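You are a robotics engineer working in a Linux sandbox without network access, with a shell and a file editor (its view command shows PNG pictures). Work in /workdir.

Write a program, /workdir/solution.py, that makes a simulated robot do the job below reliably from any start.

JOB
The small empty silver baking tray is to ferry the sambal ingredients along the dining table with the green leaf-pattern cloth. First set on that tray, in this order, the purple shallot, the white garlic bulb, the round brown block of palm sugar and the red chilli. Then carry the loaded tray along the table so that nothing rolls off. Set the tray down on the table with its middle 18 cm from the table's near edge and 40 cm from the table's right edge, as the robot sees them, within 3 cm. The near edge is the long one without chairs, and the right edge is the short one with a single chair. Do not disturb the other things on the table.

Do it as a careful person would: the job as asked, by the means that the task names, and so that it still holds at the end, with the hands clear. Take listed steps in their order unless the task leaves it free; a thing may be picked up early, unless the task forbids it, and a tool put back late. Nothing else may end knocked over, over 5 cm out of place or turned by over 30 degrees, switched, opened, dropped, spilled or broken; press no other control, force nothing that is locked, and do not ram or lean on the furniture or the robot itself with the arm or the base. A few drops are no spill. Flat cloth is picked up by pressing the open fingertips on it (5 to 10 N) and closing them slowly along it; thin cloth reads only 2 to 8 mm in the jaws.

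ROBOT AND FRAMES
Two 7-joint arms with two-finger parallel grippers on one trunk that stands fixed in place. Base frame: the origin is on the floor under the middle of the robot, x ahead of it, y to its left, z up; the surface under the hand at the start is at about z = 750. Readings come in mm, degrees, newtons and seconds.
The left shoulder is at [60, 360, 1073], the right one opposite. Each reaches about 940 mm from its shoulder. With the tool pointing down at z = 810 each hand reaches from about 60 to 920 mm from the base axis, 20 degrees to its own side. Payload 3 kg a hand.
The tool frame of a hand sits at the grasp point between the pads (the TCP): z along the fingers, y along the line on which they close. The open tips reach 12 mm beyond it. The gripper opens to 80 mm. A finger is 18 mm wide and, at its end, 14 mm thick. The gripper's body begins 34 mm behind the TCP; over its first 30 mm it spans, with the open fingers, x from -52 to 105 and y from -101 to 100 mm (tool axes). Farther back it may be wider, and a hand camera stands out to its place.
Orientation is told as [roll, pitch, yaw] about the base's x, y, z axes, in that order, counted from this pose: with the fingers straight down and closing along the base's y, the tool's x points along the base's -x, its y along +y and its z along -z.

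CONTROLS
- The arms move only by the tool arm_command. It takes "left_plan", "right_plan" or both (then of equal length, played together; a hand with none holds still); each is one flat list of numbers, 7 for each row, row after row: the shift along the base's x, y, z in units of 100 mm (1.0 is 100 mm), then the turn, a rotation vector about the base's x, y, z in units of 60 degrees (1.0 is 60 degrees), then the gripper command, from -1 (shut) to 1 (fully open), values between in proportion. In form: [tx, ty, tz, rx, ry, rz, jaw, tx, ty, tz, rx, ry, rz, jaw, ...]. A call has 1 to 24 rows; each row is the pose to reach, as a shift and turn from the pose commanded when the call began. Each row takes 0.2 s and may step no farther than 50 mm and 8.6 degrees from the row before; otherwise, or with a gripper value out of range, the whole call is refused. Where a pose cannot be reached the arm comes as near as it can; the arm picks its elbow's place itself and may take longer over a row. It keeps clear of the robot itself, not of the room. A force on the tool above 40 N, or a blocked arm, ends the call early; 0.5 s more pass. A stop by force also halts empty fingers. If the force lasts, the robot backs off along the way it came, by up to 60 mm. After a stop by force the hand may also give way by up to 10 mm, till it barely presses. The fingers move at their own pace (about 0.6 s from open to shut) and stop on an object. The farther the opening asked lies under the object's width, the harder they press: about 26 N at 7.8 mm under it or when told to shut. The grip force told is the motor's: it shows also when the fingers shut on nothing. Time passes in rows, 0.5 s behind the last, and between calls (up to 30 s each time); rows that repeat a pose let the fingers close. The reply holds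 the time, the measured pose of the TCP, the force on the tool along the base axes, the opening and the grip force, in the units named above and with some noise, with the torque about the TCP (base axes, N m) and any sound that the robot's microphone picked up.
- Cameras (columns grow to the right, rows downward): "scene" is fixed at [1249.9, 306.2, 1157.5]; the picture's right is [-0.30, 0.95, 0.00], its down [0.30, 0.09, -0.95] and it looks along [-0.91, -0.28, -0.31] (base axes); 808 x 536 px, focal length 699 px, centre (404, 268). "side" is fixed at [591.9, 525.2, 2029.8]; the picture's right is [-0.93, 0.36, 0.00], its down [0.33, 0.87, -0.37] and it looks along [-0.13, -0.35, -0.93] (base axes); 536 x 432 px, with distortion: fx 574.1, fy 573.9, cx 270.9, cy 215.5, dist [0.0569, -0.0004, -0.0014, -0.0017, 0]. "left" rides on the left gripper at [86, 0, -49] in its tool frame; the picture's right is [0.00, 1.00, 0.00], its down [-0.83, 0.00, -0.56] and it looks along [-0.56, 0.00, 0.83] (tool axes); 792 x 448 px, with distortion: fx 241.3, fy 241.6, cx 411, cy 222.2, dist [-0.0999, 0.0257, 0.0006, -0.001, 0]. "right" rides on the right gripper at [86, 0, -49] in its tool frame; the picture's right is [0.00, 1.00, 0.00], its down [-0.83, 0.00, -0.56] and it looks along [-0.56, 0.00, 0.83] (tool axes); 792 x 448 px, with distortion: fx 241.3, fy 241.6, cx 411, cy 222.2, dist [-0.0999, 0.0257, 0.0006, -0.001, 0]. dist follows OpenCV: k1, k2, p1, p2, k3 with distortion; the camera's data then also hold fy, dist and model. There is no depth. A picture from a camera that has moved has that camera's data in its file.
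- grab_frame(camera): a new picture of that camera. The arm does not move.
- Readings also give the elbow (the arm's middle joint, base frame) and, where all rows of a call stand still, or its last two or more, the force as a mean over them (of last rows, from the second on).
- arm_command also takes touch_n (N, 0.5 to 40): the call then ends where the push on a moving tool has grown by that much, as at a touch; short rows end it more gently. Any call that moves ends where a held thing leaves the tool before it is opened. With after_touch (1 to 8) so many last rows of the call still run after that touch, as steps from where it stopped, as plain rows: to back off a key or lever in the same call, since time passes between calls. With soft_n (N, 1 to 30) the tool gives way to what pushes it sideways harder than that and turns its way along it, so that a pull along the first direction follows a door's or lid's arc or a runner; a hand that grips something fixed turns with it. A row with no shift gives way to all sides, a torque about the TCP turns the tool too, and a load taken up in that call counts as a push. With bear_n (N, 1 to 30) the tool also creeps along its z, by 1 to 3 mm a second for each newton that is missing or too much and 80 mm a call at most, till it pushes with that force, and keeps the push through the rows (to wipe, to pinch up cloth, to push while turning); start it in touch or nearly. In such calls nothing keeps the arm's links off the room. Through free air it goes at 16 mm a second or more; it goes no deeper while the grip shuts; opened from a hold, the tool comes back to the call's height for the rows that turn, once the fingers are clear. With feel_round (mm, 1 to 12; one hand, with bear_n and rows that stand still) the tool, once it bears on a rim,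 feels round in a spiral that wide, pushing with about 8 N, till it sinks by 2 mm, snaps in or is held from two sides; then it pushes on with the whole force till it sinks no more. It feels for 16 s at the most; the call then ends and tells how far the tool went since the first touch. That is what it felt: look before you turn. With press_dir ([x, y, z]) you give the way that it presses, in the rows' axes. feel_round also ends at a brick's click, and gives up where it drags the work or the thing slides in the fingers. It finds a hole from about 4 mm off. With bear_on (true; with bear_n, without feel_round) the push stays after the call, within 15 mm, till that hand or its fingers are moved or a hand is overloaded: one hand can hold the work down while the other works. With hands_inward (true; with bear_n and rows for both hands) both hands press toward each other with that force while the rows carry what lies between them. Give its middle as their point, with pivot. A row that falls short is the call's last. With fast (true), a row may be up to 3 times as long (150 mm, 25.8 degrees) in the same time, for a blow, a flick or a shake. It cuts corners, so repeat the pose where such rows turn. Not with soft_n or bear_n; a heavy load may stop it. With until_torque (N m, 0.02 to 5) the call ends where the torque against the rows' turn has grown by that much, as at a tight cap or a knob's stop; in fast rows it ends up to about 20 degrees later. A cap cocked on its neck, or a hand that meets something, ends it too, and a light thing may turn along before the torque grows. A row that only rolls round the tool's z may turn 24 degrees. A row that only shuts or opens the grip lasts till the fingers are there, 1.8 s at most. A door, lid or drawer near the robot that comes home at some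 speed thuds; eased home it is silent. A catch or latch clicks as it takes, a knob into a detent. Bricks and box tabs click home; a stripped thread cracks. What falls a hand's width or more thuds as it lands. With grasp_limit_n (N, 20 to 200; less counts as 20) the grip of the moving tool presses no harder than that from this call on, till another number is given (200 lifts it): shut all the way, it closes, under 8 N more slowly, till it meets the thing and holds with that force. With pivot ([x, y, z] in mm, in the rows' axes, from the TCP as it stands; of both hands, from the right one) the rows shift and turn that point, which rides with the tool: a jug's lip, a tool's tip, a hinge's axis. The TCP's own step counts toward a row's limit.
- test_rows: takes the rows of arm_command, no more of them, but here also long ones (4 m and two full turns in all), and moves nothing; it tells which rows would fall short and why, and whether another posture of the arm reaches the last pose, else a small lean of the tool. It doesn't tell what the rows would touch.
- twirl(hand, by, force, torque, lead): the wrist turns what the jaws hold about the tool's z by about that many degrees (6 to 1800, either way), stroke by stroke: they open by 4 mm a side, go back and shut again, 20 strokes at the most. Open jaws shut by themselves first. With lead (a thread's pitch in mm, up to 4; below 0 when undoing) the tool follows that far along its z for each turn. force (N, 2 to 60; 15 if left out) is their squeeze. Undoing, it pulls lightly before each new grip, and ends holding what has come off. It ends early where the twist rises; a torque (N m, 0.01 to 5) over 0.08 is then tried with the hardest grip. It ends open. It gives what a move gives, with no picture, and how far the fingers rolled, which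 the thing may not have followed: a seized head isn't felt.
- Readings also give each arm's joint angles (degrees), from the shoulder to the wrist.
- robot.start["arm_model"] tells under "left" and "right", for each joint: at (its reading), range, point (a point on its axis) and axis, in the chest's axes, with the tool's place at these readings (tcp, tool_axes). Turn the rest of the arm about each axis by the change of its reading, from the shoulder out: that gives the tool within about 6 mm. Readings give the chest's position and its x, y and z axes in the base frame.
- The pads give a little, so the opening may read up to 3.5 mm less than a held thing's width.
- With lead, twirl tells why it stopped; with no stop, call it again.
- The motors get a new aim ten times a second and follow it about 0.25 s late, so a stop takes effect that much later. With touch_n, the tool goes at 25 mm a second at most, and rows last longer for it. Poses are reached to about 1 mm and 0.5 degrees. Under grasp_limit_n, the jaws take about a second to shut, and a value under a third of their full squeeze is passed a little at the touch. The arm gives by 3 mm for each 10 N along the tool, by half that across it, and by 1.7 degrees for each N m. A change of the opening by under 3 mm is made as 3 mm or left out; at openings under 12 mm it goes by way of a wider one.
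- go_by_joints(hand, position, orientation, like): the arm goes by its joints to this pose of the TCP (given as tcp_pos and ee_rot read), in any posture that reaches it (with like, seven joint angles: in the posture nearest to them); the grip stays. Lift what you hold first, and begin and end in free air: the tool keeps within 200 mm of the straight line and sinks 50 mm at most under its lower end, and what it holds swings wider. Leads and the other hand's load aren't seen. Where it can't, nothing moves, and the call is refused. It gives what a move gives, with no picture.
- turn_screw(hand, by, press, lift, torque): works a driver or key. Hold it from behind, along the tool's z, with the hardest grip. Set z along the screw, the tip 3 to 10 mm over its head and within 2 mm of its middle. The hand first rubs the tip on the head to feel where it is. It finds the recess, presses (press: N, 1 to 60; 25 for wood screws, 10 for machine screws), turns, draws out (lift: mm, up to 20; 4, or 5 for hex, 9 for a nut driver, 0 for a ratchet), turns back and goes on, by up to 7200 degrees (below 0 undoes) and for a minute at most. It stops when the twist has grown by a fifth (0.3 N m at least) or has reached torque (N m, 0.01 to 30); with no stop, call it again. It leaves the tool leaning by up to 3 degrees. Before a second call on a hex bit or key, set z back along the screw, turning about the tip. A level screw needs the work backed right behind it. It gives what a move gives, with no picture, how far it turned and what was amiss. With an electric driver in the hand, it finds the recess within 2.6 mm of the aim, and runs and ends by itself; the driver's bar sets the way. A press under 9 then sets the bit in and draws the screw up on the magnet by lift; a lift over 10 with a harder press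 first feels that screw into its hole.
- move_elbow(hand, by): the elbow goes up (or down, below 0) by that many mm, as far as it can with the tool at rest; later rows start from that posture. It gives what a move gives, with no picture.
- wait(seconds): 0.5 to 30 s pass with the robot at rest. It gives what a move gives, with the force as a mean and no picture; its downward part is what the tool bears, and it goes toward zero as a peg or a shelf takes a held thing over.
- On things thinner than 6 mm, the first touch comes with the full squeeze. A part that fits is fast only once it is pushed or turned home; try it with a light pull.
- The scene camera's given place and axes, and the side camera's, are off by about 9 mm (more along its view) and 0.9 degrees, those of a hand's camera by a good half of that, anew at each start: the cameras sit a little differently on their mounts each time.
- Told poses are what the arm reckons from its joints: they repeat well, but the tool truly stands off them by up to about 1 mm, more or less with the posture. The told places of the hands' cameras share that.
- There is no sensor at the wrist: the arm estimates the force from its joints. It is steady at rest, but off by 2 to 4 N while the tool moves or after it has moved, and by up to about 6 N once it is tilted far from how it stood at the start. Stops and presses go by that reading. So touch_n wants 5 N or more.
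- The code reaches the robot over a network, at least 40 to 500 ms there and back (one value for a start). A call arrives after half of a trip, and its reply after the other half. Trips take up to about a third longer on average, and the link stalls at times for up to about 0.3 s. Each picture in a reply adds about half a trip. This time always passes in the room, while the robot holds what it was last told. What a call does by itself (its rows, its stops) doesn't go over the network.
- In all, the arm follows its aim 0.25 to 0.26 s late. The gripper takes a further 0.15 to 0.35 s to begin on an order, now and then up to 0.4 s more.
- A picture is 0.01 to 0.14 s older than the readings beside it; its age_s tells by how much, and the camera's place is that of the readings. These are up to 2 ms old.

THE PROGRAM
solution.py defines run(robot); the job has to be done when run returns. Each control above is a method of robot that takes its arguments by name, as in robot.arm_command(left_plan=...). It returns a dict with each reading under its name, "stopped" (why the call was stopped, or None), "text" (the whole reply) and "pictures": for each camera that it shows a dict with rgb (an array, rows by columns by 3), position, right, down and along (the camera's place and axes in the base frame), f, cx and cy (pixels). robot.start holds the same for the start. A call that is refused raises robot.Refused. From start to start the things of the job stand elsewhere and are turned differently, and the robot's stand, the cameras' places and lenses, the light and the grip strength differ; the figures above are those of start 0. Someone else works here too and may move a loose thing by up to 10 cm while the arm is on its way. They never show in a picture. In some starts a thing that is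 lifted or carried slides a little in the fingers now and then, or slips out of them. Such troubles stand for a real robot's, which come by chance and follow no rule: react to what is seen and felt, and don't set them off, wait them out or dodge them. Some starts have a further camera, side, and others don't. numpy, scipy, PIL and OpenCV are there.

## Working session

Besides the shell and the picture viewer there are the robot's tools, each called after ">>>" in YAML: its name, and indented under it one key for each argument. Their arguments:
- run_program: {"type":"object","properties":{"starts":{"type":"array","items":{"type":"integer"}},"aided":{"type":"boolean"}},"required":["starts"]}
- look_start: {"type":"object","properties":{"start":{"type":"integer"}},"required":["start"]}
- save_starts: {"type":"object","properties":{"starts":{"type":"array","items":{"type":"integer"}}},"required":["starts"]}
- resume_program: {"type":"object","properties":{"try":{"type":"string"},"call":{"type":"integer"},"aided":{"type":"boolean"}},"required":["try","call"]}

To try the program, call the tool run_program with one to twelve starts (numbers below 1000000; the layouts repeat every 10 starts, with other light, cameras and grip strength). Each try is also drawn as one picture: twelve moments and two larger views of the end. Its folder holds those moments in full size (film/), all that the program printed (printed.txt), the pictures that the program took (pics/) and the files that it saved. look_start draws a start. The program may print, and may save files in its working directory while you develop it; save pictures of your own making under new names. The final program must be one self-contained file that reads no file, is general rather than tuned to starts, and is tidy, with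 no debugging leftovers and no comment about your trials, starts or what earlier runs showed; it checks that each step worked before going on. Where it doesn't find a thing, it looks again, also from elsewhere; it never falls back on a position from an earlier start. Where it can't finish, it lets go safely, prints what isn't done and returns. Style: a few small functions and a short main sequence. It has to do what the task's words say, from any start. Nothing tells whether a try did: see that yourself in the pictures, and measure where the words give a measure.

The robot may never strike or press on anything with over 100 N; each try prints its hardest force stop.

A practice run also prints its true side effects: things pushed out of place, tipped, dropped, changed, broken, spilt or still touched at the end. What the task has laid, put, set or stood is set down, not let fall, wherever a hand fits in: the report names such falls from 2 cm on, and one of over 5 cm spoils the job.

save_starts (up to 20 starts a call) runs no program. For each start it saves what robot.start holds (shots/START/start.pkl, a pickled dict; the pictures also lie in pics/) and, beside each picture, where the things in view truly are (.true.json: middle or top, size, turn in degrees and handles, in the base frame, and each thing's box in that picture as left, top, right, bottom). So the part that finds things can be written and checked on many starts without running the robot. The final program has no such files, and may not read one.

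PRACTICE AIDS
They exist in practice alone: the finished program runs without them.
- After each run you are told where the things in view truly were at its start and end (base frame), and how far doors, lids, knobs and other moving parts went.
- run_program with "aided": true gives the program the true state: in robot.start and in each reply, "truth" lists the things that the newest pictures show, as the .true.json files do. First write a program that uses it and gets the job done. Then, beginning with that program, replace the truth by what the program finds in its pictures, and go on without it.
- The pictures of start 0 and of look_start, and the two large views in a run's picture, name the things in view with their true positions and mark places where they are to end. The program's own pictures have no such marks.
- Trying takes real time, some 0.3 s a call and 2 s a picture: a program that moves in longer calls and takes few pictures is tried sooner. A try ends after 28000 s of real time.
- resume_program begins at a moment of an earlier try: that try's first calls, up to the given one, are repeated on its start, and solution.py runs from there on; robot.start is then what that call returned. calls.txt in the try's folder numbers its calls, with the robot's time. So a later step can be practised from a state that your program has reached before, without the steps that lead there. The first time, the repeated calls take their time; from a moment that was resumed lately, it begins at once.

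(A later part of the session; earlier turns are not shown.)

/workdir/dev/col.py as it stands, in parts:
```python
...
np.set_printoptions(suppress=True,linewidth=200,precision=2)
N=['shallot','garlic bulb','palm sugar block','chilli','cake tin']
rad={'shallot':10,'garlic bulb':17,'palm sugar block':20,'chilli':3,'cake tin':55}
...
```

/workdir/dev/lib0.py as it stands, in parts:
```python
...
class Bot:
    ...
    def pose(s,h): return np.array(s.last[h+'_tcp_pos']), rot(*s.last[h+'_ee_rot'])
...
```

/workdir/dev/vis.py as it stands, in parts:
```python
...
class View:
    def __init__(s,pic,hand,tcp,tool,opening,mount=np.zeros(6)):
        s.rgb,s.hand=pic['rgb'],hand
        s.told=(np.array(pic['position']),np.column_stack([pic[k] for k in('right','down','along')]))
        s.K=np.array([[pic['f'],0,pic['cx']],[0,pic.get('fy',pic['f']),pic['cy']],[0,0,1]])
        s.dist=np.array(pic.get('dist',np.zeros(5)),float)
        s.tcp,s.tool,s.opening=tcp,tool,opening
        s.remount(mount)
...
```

View /workdir/dev/m1.png

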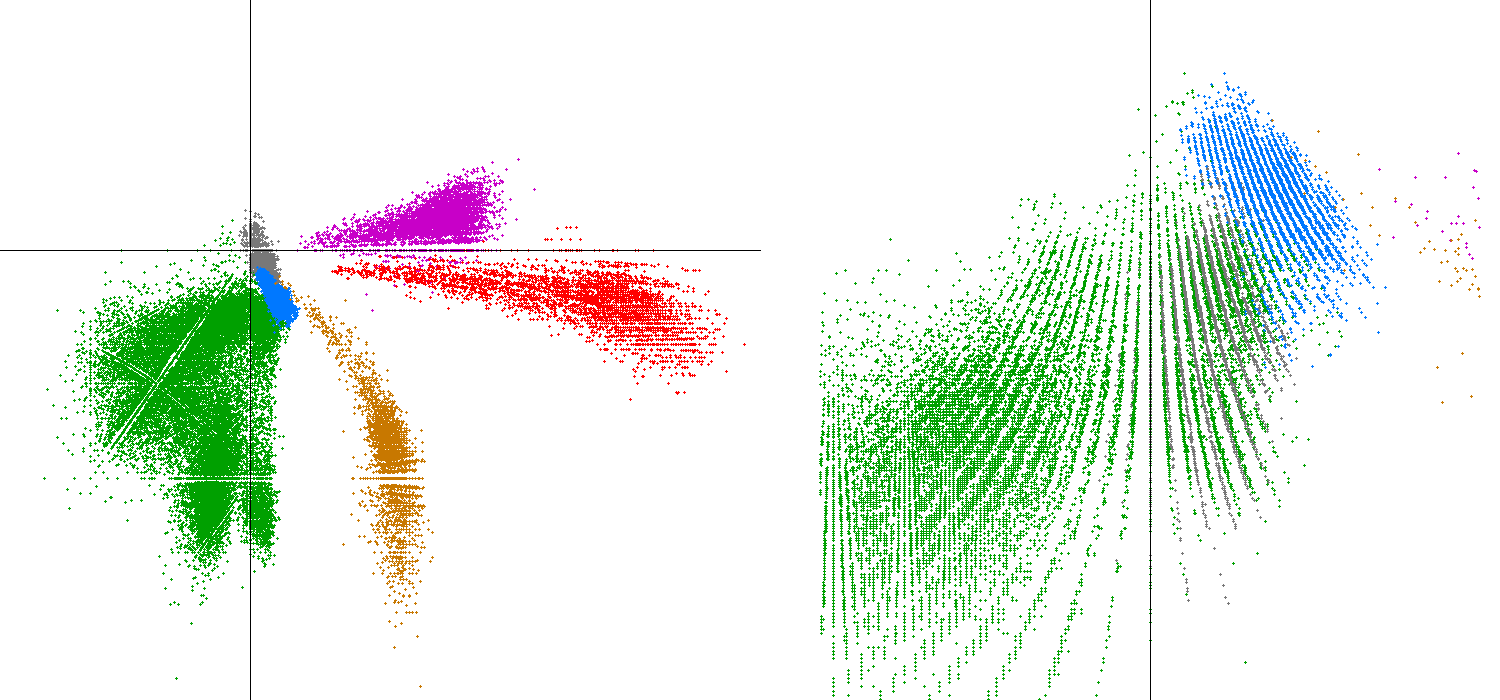

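```bash
cd /workdir; mkdir -p src; cat > src/a_head.py <<'E'
"""Set the sambal ingredients on the baking tray, in order, and carry the tray to its place.

Lengths are in mm and angles in degrees, in the base frame.
A tool's pose is [x, y, z, roll, pitch, yaw]; a thing's place is [x, y, z of its foot, yaw].
"""
from collections import namedtuple
from itertools import combinations, product

import cv2
import numpy as np
from scipy.optimize import least_squares, minimize
from scipy.spatial.transform import Rotation

HANDS = ("left", "right")
ORDER = ("shallot", "garlic", "palm sugar", "chilli")
GOAL, GOAL_SLACK = np.array([180.0, 400.0]), 12.0  # from the table's near and right edges
NOMINAL_TOP = 750.0
TRAY_HALF, TRAY_RIM, TRAY_FLOOR, TRAY_WALL = np.array([100.0, 80.0]), 22.0, 4.0, 4.0


# ---------------------------------------------------------------- geometry

def ramp(value, low, high):
    return np.clip((value - low) / (high - low), 0, 1)


def turn(yaw):
    c, s = np.cos(np.radians(yaw)), np.sin(np.radians(yaw))
    return np.array([[c, -s, 0], [s, c, 0], [0, 0, 1]])


def wrap(angle, period=360):
    return (angle + period / 2) % period - period / 2


def placed(points, place):
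    return np.asarray(points) @ turn(place[3]).T + place[:3]


def within(points, place):
    return (np.asarray(points) - place[:3]) @ turn(place[3])


def tool_axes(pose):
    return Rotation.from_euler("xyz", pose[3:], degrees=True).as_matrix() * [-1, 1, -1]


def grid(low, high, z, cell):
    x, y = np.meshgrid(np.arange(low[0], high[0], cell), np.arange(low[1], high[1], cell), indexing="ij")
    return np.dstack([x, y, np.full(x.shape, z)])


def rings(*radius_and_middle):
    """Points on level circles, each given as (radius, x, y, z)."""
    circle = np.array([turn(a)[:, 0] for a in range(0, 360, 15)])
    return np.vstack([radius * circle + middle for radius, *middle in radius_and_middle])


def bulb(radius, height):
    return rings(*[(radius * np.sin(a), 0, 0, height / 2 * (1 - np.cos(a))) for a in np.linspace(0.3, 2.84, 9)])


def gripper_boxes(opening):
    """Finger tips, finger shanks, body, fittings and camera as (low, high) corners in the tool's frame."""
    gap = opening / 2
    fingers = [[(-half, side * gap, -60), (half, side * (gap + thick), end)]
               for side in (-1, 1) for half, thick, end in ((9, 14, 12), (11, 27, -10))]
    body = [[(-32, -102, -250), (32, 102, -34)], [(-52, -22, -250), (105, 22, -34)]]
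    return np.sort(np.array(fingers + body, float), axis=1)


# ---------------------------------------------------------------- the things

# outline: points whose hull shows in a picture; colour: how well a pixel's log red/green, log blue/green
# and relative brightness suit it; period: the turn after which it looks the same (0 if round).
Thing = namedtuple("Thing", "outline colour period width height")
THINGS = {
    "shallot": Thing(bulb(16, 31), lambda r, b, _: ramp(r, .15, .4) * ramp(r, 1.45, 1.2) * ramp(b, -.22, -.08),
                     0, 32, 40),
    "garlic": Thing(bulb(25, 36), lambda r, b, light: ramp(r + b, -.25, -.1) * ramp(r, .35, .25) * ramp(light, .3, .9),
                    0, 50, 48),
    "palm sugar": Thing(rings((30, 0, 0, 0), (30, 0, 0, 45)),
                        lambda r, b, _: ramp(r, .12, .35) * ramp(r, 1.15, .95) * ramp(b, -.15, -.3), 0, 60, 45),
    "chilli": Thing(rings((7.5, -33, 0, 8), (7.5, -10, 0, 8), (5, 22, 0, 8), (1.5, 48, 0, 8)),
                    lambda r, b, _: ramp(r, .3, .9) * ramp(b, .06, -.02) * ramp(b, -.6, -.45), 360, 16, 16),
    "tray": Thing(rings(*[(16, x * 84, y * 64, TRAY_RIM) for x, y in product((-1, 1), repeat=2)]),
                  lambda r, b, _: ramp(r + b, -.22, -.06) * ramp(abs(r - b), .4, .25), 180, 160, TRAY_RIM),
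}


def cloth_colour(r, b, _):
    return ramp(r + b, -.1, -.25) * ramp(r, .25, .15)


# ---------------------------------------------------------------- seeing

class View:
    """A picture of a hand's camera and the geometry to read it."""

    def __init__(self, picture, hand, pose, opening, mount):
        self.rgb, self.hand, self.pose, self.opening = picture["rgb"], hand, pose, opening
        self.told = np.array(picture["position"]), np.column_stack([picture[k] for k in ("right", "down", "along")])
        self.focal = np.array([picture["f"], picture.get("fy", picture["f"])])
        self.centre = np.array([picture["cx"], picture["cy"]])
        self.dist = picture.get("dist", np.zeros(5))
        self.log = np.log(cv2.GaussianBlur(self.rgb.astype(np.float32), (0, 0), 0.7) + 6)
        self.shades = {}
        self.remount(mount)

    def mounted(self, mount):
        """The camera's place and axes when it sits off its told place by a shift and a turn."""
        position, axes = self.told
        return position + axes @ mount[:3], axes @ Rotation.from_rotvec(mount[3:], degrees=True).as_matrix()

    def remount(self, mount):
        self.position, self.axes = self.mounted(mount)
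        self.free = np.ones(self.rgb.shape[:2], np.float32)
        for low, high in gripper_boxes(self.opening)[:5]:
            box = np.array(list(product(*np.linspace(np.maximum(low - 4, [-99, -80, -48]), np.minimum(high + 4, 80), 4).T)))
            pixels = self.project(self.pose[:3] + box @ tool_axes(self.pose).T)
            cv2.fillConvexPoly(self.free, cv2.convexHull(pixels.astype(np.int32)), 0)

    def project(self, points):
        seen = (points - self.position) @ self.axes
        x, y = (np.clip(seen[..., i] / np.maximum(seen[..., 2], 1e-3), -4, 4) for i in (0, 1))
        k1, k2, p1, p2, k3 = self.dist
        r = x * x + y * y
        k = 1 + r * (k1 + r * (k2 + r * k3))
        bent = [x * k + 2 * p1 * x * y + p2 * (r + 2 * x * x), y * k + p1 * (r + 2 * y * y) + 2 * p2 * x * y]
        return (np.stack(bent, -1) * self.focal + self.centre).astype(np.float32)

    def sample(self, image, points):
        """The image's values at a 2-D array of points, and their weight: steep, unhidden sight counts most."""
        pixels, sight = self.project(points), points - self.position
        steep = ramp(np.hypot(sight[..., 0], sight[..., 1]) / -sight[..., 2], 2.0, 0.9) ** 2
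        return (cv2.remap(image, pixels, None, cv2.INTER_LINEAR),
                cv2.remap(self.free, pixels, None, cv2.INTER_NEAREST) * steep.astype(np.float32))

    def shade(self, colour):
        """How well each pixel suits a colour rule, from 0 to 1."""
        if colour not in self.shades:
            r, b = self.log[..., 0] - self.log[..., 1], self.log[..., 2] - self.log[..., 1]
            light = np.exp(self.log[..., 1])
            cloth = cloth_colour(r, b, None) * self.free > 0.5
            usual = np.percentile(light[cloth], 70) if cloth.any() else light.mean()
            self.shades[colour] = colour(r, b, light / (2.6 * usual)).astype(np.float32)
        return self.shades[colour]


def mosaic(views, colour, points):
    values, weights = np.array([view.sample(view.shade(colour), points) for view in views]).swapaxes(0, 1)
    return (values * weights).sum(0) / (weights.sum(0) + 0.02)


def cloth_features(view):
    """Features of the pattern on the table: their rough places, sight lines and descriptors."""
    points = grid((330, -750), (1000, 750), NOMINAL_TOP, 1.5)
    grey, weight = view.sample(view.log.mean(-1), points)
    keys, descriptors = cv2.SIFT_create(1500, contrastThreshold=0.02).detectAndCompute(
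        (255 * ramp(grey, 2.5, 5.3)).astype(np.uint8), cv2.erode((weight > 0.4).astype(np.uint8), np.ones((15, 15))))
    spots = points[0, 0] + 1.5 * np.array([[key.pt[1], key.pt[0], 0] for key in keys]).reshape(-1, 3)
    return spots, (spots - view.position) @ view.axes, descriptors


def calibrate(views):
    """Both cameras' true mounts and the table's height, at which the cloth's pattern agrees in all views."""
    features, pairs = [cloth_features(view) for view in views], []
    for (i, a), (j, b) in combinations([f for f in enumerate(features) if len(f[1][0]) > 1], 2):
        for best, second in cv2.BFMatcher().knnMatch(a[2], b[2], k=2):
            m, n = best.queryIdx, best.trainIdx
            if best.distance < 0.7 * second.distance and np.linalg.norm(a[0][m] - b[0][n]) < 60:
                pairs.append([[i, *a[1][m]], [j, *b[1][n]]])
    if len(pairs) < 200:
        raise Unfinished("the table's cloth isn't in sight")
    index, sight = np.array(pairs)[..., 0].astype(int), np.array(pairs)[..., 1:]

    def misfit(x):
        positions, axes = map(np.array, zip(*[v.mounted(x[:6] if v.hand == "left" else x[6:12]) for v in views]))
        rays = np.einsum("npij,npj->npi", axes[index], sight)
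        spots = positions[index] + rays * ((x[12] - positions[index, 2]) / rays[..., 2])[..., None]
        return (spots[:, 0, :2] - spots[:, 1, :2]).ravel()

    x = np.r_[np.zeros(12), NOMINAL_TOP]
    for scale in (4, 1):
        x = least_squares(misfit, x, loss="cauchy", f_scale=scale).x
    return {"left": x[:6], "right": x[6:12]}, x[12]


def find_table(views, top):
    """The place of the table's near right corner: where the cloth ends most sharply."""
    def edge(axis, yaw, across):
        steps = np.arange(*((250, 650) if axis == 0 else (-900, -350)), 1.5)
        points = np.zeros((len(steps), len(across), 3))
        points[..., axis], points[..., 1 - axis] = steps[:, None], across
        cloth = mosaic(views, cloth_colour, placed(points, [0, 0, top, yaw])).mean(1)
        rise = np.convolve(cloth, np.r_[1:7, -6:0] / 21, "valid")
        return rise.max(), steps[rise.argmax()] + 5.5 * 1.5

    (sharpness, near), yaw = max((edge(0, yaw, np.arange(-450, 450, 15)), yaw) for yaw in np.arange(-15, 15.1, 0.5))
    side_sharpness, right = edge(1, yaw, np.arange(near + 60, near + 280, 4))
    if min(sharpness, side_sharpness) < 0.2:
        raise Unfinished("the table's edges aren't in sight")
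    return np.r_[turn(yaw) @ [near, right, top], yaw]


def relief(views, table):
    """Points on top of whatever stands on the table: at each spot, the height at which the views agree best."""
    ground, heights = placed(grid((15, 15), (560, 1300), 0, 4), table), np.arange(0, 150, 5)

    def stack(height):
        colours, weights = zip(*[view.sample(view.log, ground + [0, 0, height]) for view in views])
        colours, weights = np.array(colours) - casts, np.array(weights)[..., None]
        total = weights.sum(0) + 1e-6
        return colours - (colours * weights).sum(0) / total, weights, total - (weights ** 2).sum(0) / total

    casts, costs = np.zeros((len(views), 1, 1, 3), np.float32), []
    for cast, offset, weight in zip(casts, *stack(0)[:2]):
        cast += (offset * weight).sum((0, 1)) / (weight.sum() + 1e-6)
    for height in heights:
        offsets, weights, count = stack(height)
        spread = (np.minimum(abs(offsets).mean(-1, keepdims=True), 0.3) * weights).sum(0)
        costs.append(cv2.GaussianBlur((spread + 0.02) / (count + 0.1), (0, 0), 1.8))
    rise = cv2.medianBlur(heights[np.argmin(costs, 0)].astype(np.uint8), 5)
    return (ground + rise[..., None] * [0, 0, 1])[rise > 10]


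def fit_quality(views, thing, place):
    """How much more the thing's colour shows just inside its outline than just outside, from -1 to 1."""
    points, across = placed(thing.outline, place), np.array([-4.5, -2.5, -1, 1, 2.5, 4.5])
    level, total, count = points[:, 2].mean(), 0, 0
    for view in views:
        sight = points - view.position
        flat = view.position + sight * (level - view.position[2]) / sight[:, 2:]
        hull = flat[cv2.convexHull(flat[:, :2].astype(np.float32), returnPoints=False).ravel()]
        hull = np.vstack([hull, hull[0]])
        run = np.r_[0, np.linalg.norm(np.diff(hull, axis=0), axis=1).cumsum()]
        line = np.column_stack([np.interp(np.linspace(0, run[-1], 90, endpoint=False), run, c) for c in hull.T])
        outward = (np.roll(line, -1, 0) - np.roll(line, 1, 0)) @ turn(90)
        outward /= np.linalg.norm(outward, axis=1, keepdims=True)
        values, weights = view.sample(view.shade(thing.colour), line[:, None] + across[:, None] * outward[:, None])
        total += (values[:, :3].mean(1) - values[:, 3:].mean(1)) @ weights.min(1)
        count += weights.min(1).mean()
    return total / 90 / max(count, 0.55)


def likely_places(views, thing, ground, allowed):
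    """The best few matches of the thing's plan shape among the allowed spots of a level 2 mm grid."""
    shade = mosaic(views, thing.colour, ground + [0, 0, thing.outline[:, 2].mean()])
    half, yaws, matches = int(abs(thing.outline).max() * 0.65) + 8, range(0, thing.period or 1, 6), []
    for yaw in yaws:
        shape = np.zeros((2 * half + 1, 2 * half + 1), np.uint8)
        corners = np.round((thing.outline @ turn(yaw).T)[:, 1::-1] / 2 + half).astype(np.int32)
        cv2.fillConvexPoly(shape, cv2.convexHull(corners), 1)
        inside, around = shape - cv2.erode(shape, np.ones((21, 21))), cv2.dilate(shape, np.ones((11, 11))) - shape
        matches.append(cv2.filter2D(shade, -1, inside / inside.sum() - around / around.sum()))
    match = np.max(matches, 0) * allowed
    peaks = np.argwhere((match == cv2.dilate(match, np.ones((15, 15)))) & (match > 0.15))
    peaks = sorted(map(tuple, peaks), key=match.__getitem__)[-3:]
    return [np.r_[ground[peak], yaws[np.argmax([m[peak] for m in matches])]] for peak in peaks]


def refine(views, thing, place):
    """The best fitting place near the given one, and the quality of the fit."""
    free = np.eye(4)[[0, 1, 3] if thing.period else [0, 1]]
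    best = minimize(lambda x: -fit_quality(views, thing, place + x @ free), np.zeros(len(free)), method="Nelder-Mead",
                    options=dict(initial_simplex=4 * np.eye(len(free) + 1, len(free)), xatol=0.2, fatol=0.002))
    return place + best.x @ free, -best.fun
E
cat > dev/t1.py <<'E'
import sys,pickle,time; sys.path.insert(0,'src')
from a_head import *
np.set_printoptions(suppress=True,linewidth=200,precision=1)
NM={'shallot':'shallot','garlic':'garlic bulb','palm sugar':'palm sugar block','chilli':'chilli','tray':'cake tin'}
def load(s):
    d=pickle.load(open(f'runs/004_start{s}/shots.pkl','rb')); m,z=pickle.load(open(f'dev/cal{s}.pkl','rb'))
    V=[]
    for x in d['shots']:
        h=x['cam']; r=x['read']
        v=View(x['pic'],h,np.r_[r[h+'_tcp_pos'],r[h+'_ee_rot']],r[h+'_opening'],m[h]); v.tag=x['tag']; V.append(v)
    return V,d['T'],z
def err(n,p,T):
    t=T[NM[n]]; e=within([p[:3]],np.r_[t['centre'],t['yaw'] if n=='chilli' else 0])[0,:2]
    return f"{e[0]:.1f},{e[1]:.1f}"+(f",{wrap(p[3]-t['yaw'],THINGS[n].period):.1f}" if THINGS[n].period else '')
if __name__=='__main__':
  for s in range(10):
    V,T,z=load(s); S=[v for v in V if v.tag=='survey']
    t=time.time(); tb=find_table(S,z); pl=T['melamine plate']['centre']
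    print(s,'table err',tb-[pl[0]+50-427,pl[1]-8-700,750,0],round(time.time()-t,1))
    G=placed(grid((-20,0),(520,1300),0,2.),tb)
    for n,th in THINGS.items():
        t=time.time()
        R=sorted([refine(S,th,p) for p in likely_places(S,th,G,1)],key=lambda r:-r[1])
        o=f"  {n:10s} {err(n,R[0][0],T):16s} q "+' '.join(f'{r[1]:.2f}' for r in R).ljust(16)+f' {time.time()-t:.1f}s |'
        for v in V:
            if v.tag==NM[n]:
                c=np.array(T[NM[n]]['centre'][:2]); r=260 if n=='tray' else 170
                R=sorted([refine([v],th,p) for p in likely_places([v],th,grid(c-r,c+r,z,2.),1)],key=lambda r:-r[1])
                o+=f" {err(n,R[0][0],T):15s} q "+' '.join(f'{r[1]:.2f}' for r in R[:2]).ljust(10)+'|' if R else ' none'
        print(o)
E
python3 dev/t1.py
```

```text
0 table err [ 4.8  3.2 -1.2  0. ] 0.8
  shallot    0.9,3.3          q 0.60 0.25 0.22   0.5s | 0.5,3.8         q 0.73      | -0.7,2.5        q 0.75      |
  garlic     -0.8,2.1         q 0.54 0.19 0.18   0.4s | -1.5,1.7        q 0.54 0.18 | -2.1,1.4        q 0.55 0.11 |
  palm sugar 0.1,-0.1         q 0.50 0.10 0.07   0.5s | -0.3,3.3        q 0.63      | 19.7,-5.7       q 0.19      |
  chilli     -0.9,1.3,-9.5    q 0.64 0.21 0.18   1.0s | -10.6,2.6,-7.3  q 0.78      | -11.0,2.8,-6.5  q 0.79      |
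  tray       2.0,1.5,0.1      q 0.49 0.31 0.19   0.8s | 0.1,1.8,-0.1    q 0.72 0.34 | 0.3,1.6,-0.0    q 0.79 0.41 |
1 table err [ 5.2  0.2 -0.4  0. ] 0.8
  shallot    0.9,-0.4         q 0.81 0.19 0.19   0.4s | 0.4,0.3         q 0.84 0.15 | 0.7,0.4         q 0.84      |
  garlic     1.8,-0.3         q 0.66 0.20 0.19   0.4s | 0.4,-0.8        q 0.70 0.17 | 0.3,-0.9        q 0.67 0.07 |
  palm sugar 1.7,0.0          q 0.61 0.13 0.07   0.4s | -0.1,1.3        q 0.70 0.08 | -0.6,2.2        q 0.63 0.04 |
  chilli     2.6,-2.0,-9.5    q 0.68 0.21 0.19   1.0s | 1.1,-1.4,-9.6   q 0.83      | 2.1,-1.2,-9.7   q 0.81      |
  tray       2.5,-0.4,0.1     q 0.66 0.29 0.18   0.8s | 2.0,-0.0,0.1    q 0.78 0.34 | 2.1,0.2,0.4     q 0.83 0.37 |
2 table err [ 5.8  0.2 -0.1  0. ] 0.8
  shallot    1.8,1.2          q 0.73 0.36 0.18   0.4s | 1.9,0.9         q 0.88      | 1.3,1.2         q 0.88      |
  garlic     1.5,0.9          q 0.59 0.19 0.17   0.4s | 0.6,0.6         q 0.66 0.12 | 0.5,0.2         q 0.59 0.06 |
  palm sugar 3.5,1.2          q 0.63 0.18 0.11   0.5s | 0.4,2.8         q 0.72 0.05 | -0.3,3.8        q 0.65 0.10 |
  chilli     12.7,-2.4,-12.1  q 0.47 0.25 0.19   1.1s | -11.3,-0.5,-3.3 q 0.65      | -10.5,-0.7,-4.0 q 0.65      |
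  tray       2.3,0.6,0.2      q 0.73 0.21 0.17   0.7s | 2.2,0.9,0.2     q 0.78 0.38 | 2.0,0.8,0.2     q 0.81 0.42 |
3 table err [ 4.8  0.2 -1.5  0. ] 0.7
  shallot    -0.6,0.4         q 0.69 0.22 0.19   0.4s | -1.0,-0.0       q 0.76      | -0.7,-0.2       q 0.80      |
  garlic     0.4,-0.1         q 0.58 0.19 0.18   0.4s | -0.8,-0.5       q 0.65 0.17 | -1.1,-0.7       q 0.63 0.15 |
  palm sugar 0.2,0.3          q 0.56 0.10 0.07   0.6s | -1.7,1.8        q 0.65 0.22 | -1.7,2.9        q 0.58 0.06 |
  chilli     8.9,-1.6,-11.1   q 0.57 0.25 0.16   1.0s | 3.3,-1.7,-9.8   q 0.76 0.12 | 3.6,-1.6,-9.8   q 0.79      |
  tray       0.7,0.1,0.0      q 0.73 0.20 0.17   0.8s | 0.5,0.1,0.1     q 0.75 0.32 | 0.1,-0.4,0.2    q 0.77 0.76 |
4 table err [3.2 0.8 0.2 0. ] 0.8
  shallot    0.6,1.3          q 0.59 0.31 0.20   0.4s | -0.7,1.9        q 0.62 0.06 | -2.2,0.3        q 0.71 0.14 |
  garlic     -1.2,0.3         q 0.41 0.19 0.15   0.4s | -2.3,-0.6       q 0.37 0.08 | -2.6,-0.8       q 0.39 0.12 |
  palm sugar -0.6,-0.6        q 0.57 0.12 0.10   0.5s | -2.6,2.7        q 0.60      | -2.9,3.6        q 0.54      |
  chilli     1.4,-0.8,-9.0    q 0.56 0.28 0.16   1.0s | -11.7,0.6,-5.4  q 0.71      | -11.2,0.8,-5.3  q 0.73      |
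  tray       1.1,0.9,-0.2     q 0.52 0.20 0.02   0.8s | 1.2,0.9,-0.3    q 0.65 0.33 | 1.1,0.7,-0.6    q 0.71 0.38 |
5 table err [ 9.2 -0.  -1.1  0.5] 0.8
  shallot    -1.3,1.6         q 0.74 0.28 0.20   0.4s | -0.1,1.0        q 0.83 0.20 | 0.3,1.5         q 0.83 0.21 |
  garlic     -0.4,0.9         q 0.38 0.20 0.19   0.4s | -0.8,0.8        q 0.42 0.10 | -1.6,0.3        q 0.46 0.05 |
  palm sugar -0.6,0.7         q 0.54 0.11 0.08   0.5s | -0.2,2.6        q 0.62 0.03 | -1.8,1.8        q 0.53      |
  chilli     1.1,-2.7,-9.8    q 0.56 0.23 0.21   1.1s | -16.7,-1.0,-10.5 q 0.64      | -16.1,1.7,-4.5  q 0.51      |
  tray       1.7,0.6,-0.3     q 0.51 0.20 0.06   0.9s | 0.3,1.2,-0.1    q 0.74 0.35 | -0.2,0.8,0.0    q 0.77 0.39 |
6 table err [ 3.2 -2.8  0.1  0. ] 0.7
  shallot    -0.4,-1.8        q 0.74 0.21 0.20   0.4s | -0.9,-0.8       q 0.77      | -1.1,-1.1       q 0.77 0.01 |
  garlic     -0.6,-1.3        q 0.53 0.18 0.17   0.4s | -1.0,-1.6       q 0.54 0.16 | -0.7,-2.1       q 0.51 0.10 |
  palm sugar -0.2,-1.7        q 0.62 0.11 0.09   0.5s | -1.8,0.4        q 0.70 0.04 | -1.9,1.7        q 0.62      |
  chilli     2.2,1.0,-10.9    q 0.55 0.26 0.16   1.2s | 1.1,0.9,-9.3    q 0.75 0.24 | 2.4,0.6,-9.9    q 0.82 0.04 |
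  tray       0.7,-0.8,-0.3    q 0.57 0.57 0.19   0.8s | -0.8,-0.7,0.3   q 0.74 0.36 | -1.3,-0.7,0.4   q 0.74 0.35 |
7 table err [ 5.2  1.8 -0.3  0. ] 0.7
  shallot    1.9,0.6          q 0.83 0.24 0.18   0.4s | 0.6,0.4         q 0.89      | 0.4,1.1         q 0.88      |
  garlic     1.2,0.7          q 0.59 0.19 0.17   0.4s | 0.4,-0.1        q 0.64 0.04 | -0.3,-0.4       q 0.66      |
  palm sugar 1.2,-0.9         q 0.57 0.09 0.07   0.4s | -0.1,2.5        q 0.62      | 3.6,-1.6        q 0.51      |
  chilli     8.8,-0.7,-11.8   q 0.46 0.20 0.16   1.2s | 3.3,-1.1,-9.5   q 0.72 0.25 | 3.2,-1.5,-8.8   q 0.75 0.16 |
  tray       1.9,-0.1,-0.0    q 0.62 0.19 0.18   0.8s | 1.2,0.1,0.1     q 0.71 0.16 | 1.3,0.4,-0.0    q 0.81 0.35 |
8 table err [ 3.8  0.2 -0.8  0. ] 0.7
  shallot    0.7,-0.5         q 0.71 0.21 0.20   0.4s | 0.3,-0.1        q 0.79 0.21 | -0.2,-0.5       q 0.80 0.07 |
  garlic     0.7,-0.0         q 0.66 0.19 0.18   0.4s | -0.0,-0.6       q 0.71 0.24 | -2.0,-1.9       q 0.68 0.10 |
  palm sugar 0.5,-0.6         q 0.55 0.12 0.09   0.5s | 0.0,2.5         q 0.63      | 2.3,-1.2        q 0.54      |
  chilli     2.4,-1.6,-9.7    q 0.68 0.18 0.14   1.1s | 2.6,-0.0,-11.8  q 0.65      | 5.0,-0.7,-11.6  q 0.68      |
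  tray       0.8,0.2,0.1      q 0.69 0.23 0.20   0.9s | 0.5,0.0,0.3     q 0.78 0.08 | 0.4,1.3,0.2     q 0.83 0.83 |
9 table err [ 3.8 -0.2 -0.8  0. ] 0.7
  shallot    0.1,-0.3         q 0.73 0.25 0.24   0.4s | -1.2,-0.4       q 0.83      | -1.0,0.3        q 0.87      |
  garlic     -0.3,-0.3        q 0.64 0.18 0.18   0.4s | -1.3,-1.4       q 0.67 0.13 | -2.1,-1.7       q 0.67 0.09 |
  palm sugar -0.2,-0.5        q 0.58 0.09 0.07   0.4s | -1.8,2.9        q 0.61 0.12 | 17.5,-8.0       q 0.19 0.02 |
  chilli     5.3,-1.9,-9.6    q 0.60 0.21 0.17   1.1s | 9.8,-2.5,-10.0  q 0.71      | 6.2,-1.9,-9.9   q 0.71      |
  tray       1.0,-0.4,0.3     q 0.53 0.53 0.18   0.8s | -0.9,-0.4,0.1   q 0.61 0.33 | -0.6,0.1,-0.2   q 0.66 0.36 |
```

```bash
cd /workdir; cat > dev/t2.py <<'E'
import sys; sys.path.insert(0,'dev')
from t1 import *
rows=[]
for s in (0,9,5):
    V,T,z=load(s); row=[]
    for n in ('palm sugar','garlic','shallot'):
        v=[v for v in V if v.tag==NM[n]][1]; t=T[NM[n]]; p=np.r_[t['centre'][:2],750,t['yaw']]
        im=np.clip(v.rgb[...,::-1]*1.5,0,255).astype(np.uint8); im[v.free==0]//=2
        c=v.project(p[:3]+[0,0,20]).astype(int); r=65
        cr=cv2.resize(im[c[1]-r:c[1]+r,c[0]-r:c[0]+r],None,fx=2.3,fy=2.3,interpolation=cv2.INTER_CUBIC)
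        h=cv2.convexHull(((v.project(placed(THINGS[n].outline,p))-c+r+.5)*2.3).astype(np.int32)); cv2.polylines(cr,[h],True,(255,255,0),1); row.append(cr)
        if n=='palm sugar': row.append(cv2.cvtColor(cv2.resize((v.shade(THINGS[n].colour)*255).astype(np.uint8)[c[1]-r:c[1]+r,c[0]-r:c[0]+r],None,fx=2.3,fy=2.3),cv2.COLOR_GRAY2BGR))
    v=[v for v in V if v.tag=='chilli'][1]; t=T['chilli']; p=np.r_[t['centre'][:2],758,t['yaw']]
    G=placed(grid((-74.75,-74.75),(74.75,74.75),0,.5),p); im,_=v.sample(v.rgb,G); im=np.clip(im[...,::-1]*1.5,0,255).astype(np.uint8).transpose(1,0,2).copy()
    im[149,::4]=255; im[::4,149]=255
    row.append(im)
    sh,_=v.sample(v.shade(THINGS['chilli'].colour),G)
    print([ (x,round(float((sh[i]*G[0,:,0]*0+sh[i]*np.arange(-74.75,74.75,.5)).sum()/max(sh[i].sum(),1e-6)),1),round(float(sh[i].sum()*.5),1)) for x in range(-50,60,10) for i in [int((x+74.75)*2)]])
    rows.append(np.hstack(row))
cv2.imwrite('dev/m1.png',np.vstack(rows))
E
python3 dev/t2.py
```

```text
[(-50, 5.4, 11.5), (-40, 5.1, 14.4), (-30, 5.1, 15.3), (-20, 4.6, 15.0), (-10, 3.5, 14.4), (0, 2.1, 13.3), (10, 0.3, 11.7), (20, -1.7, 10.1), (30, -3.7, 6.9), (40, -5.6, 4.9), (50, -7.9, 0.1)]
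[(-50, 2.0, 12.3), (-40, 1.4, 14.9), (-30, 0.5, 14.2), (-20, 0.2, 12.6), (-10, -0.4, 12.6), (0, -0.4, 14.6), (10, -2.7, 13.0), (20, -4.6, 12.7), (30, -6.7, 10.7), (40, -8.7, 8.9), (50, -9.8, 4.6)]
[(-50, 3.8, 16.0), (-40, 4.9, 16.8), (-30, 4.1, 18.2), (-20, 3.6, 18.1), (-10, 2.3, 16.6), (0, -0.5, 13.2), (10, -2.4, 14.4), (20, -3.8, 13.6), (30, -5.9, 11.0), (40, -7.5, 6.0), (50, -9.4, 1.2)]
```

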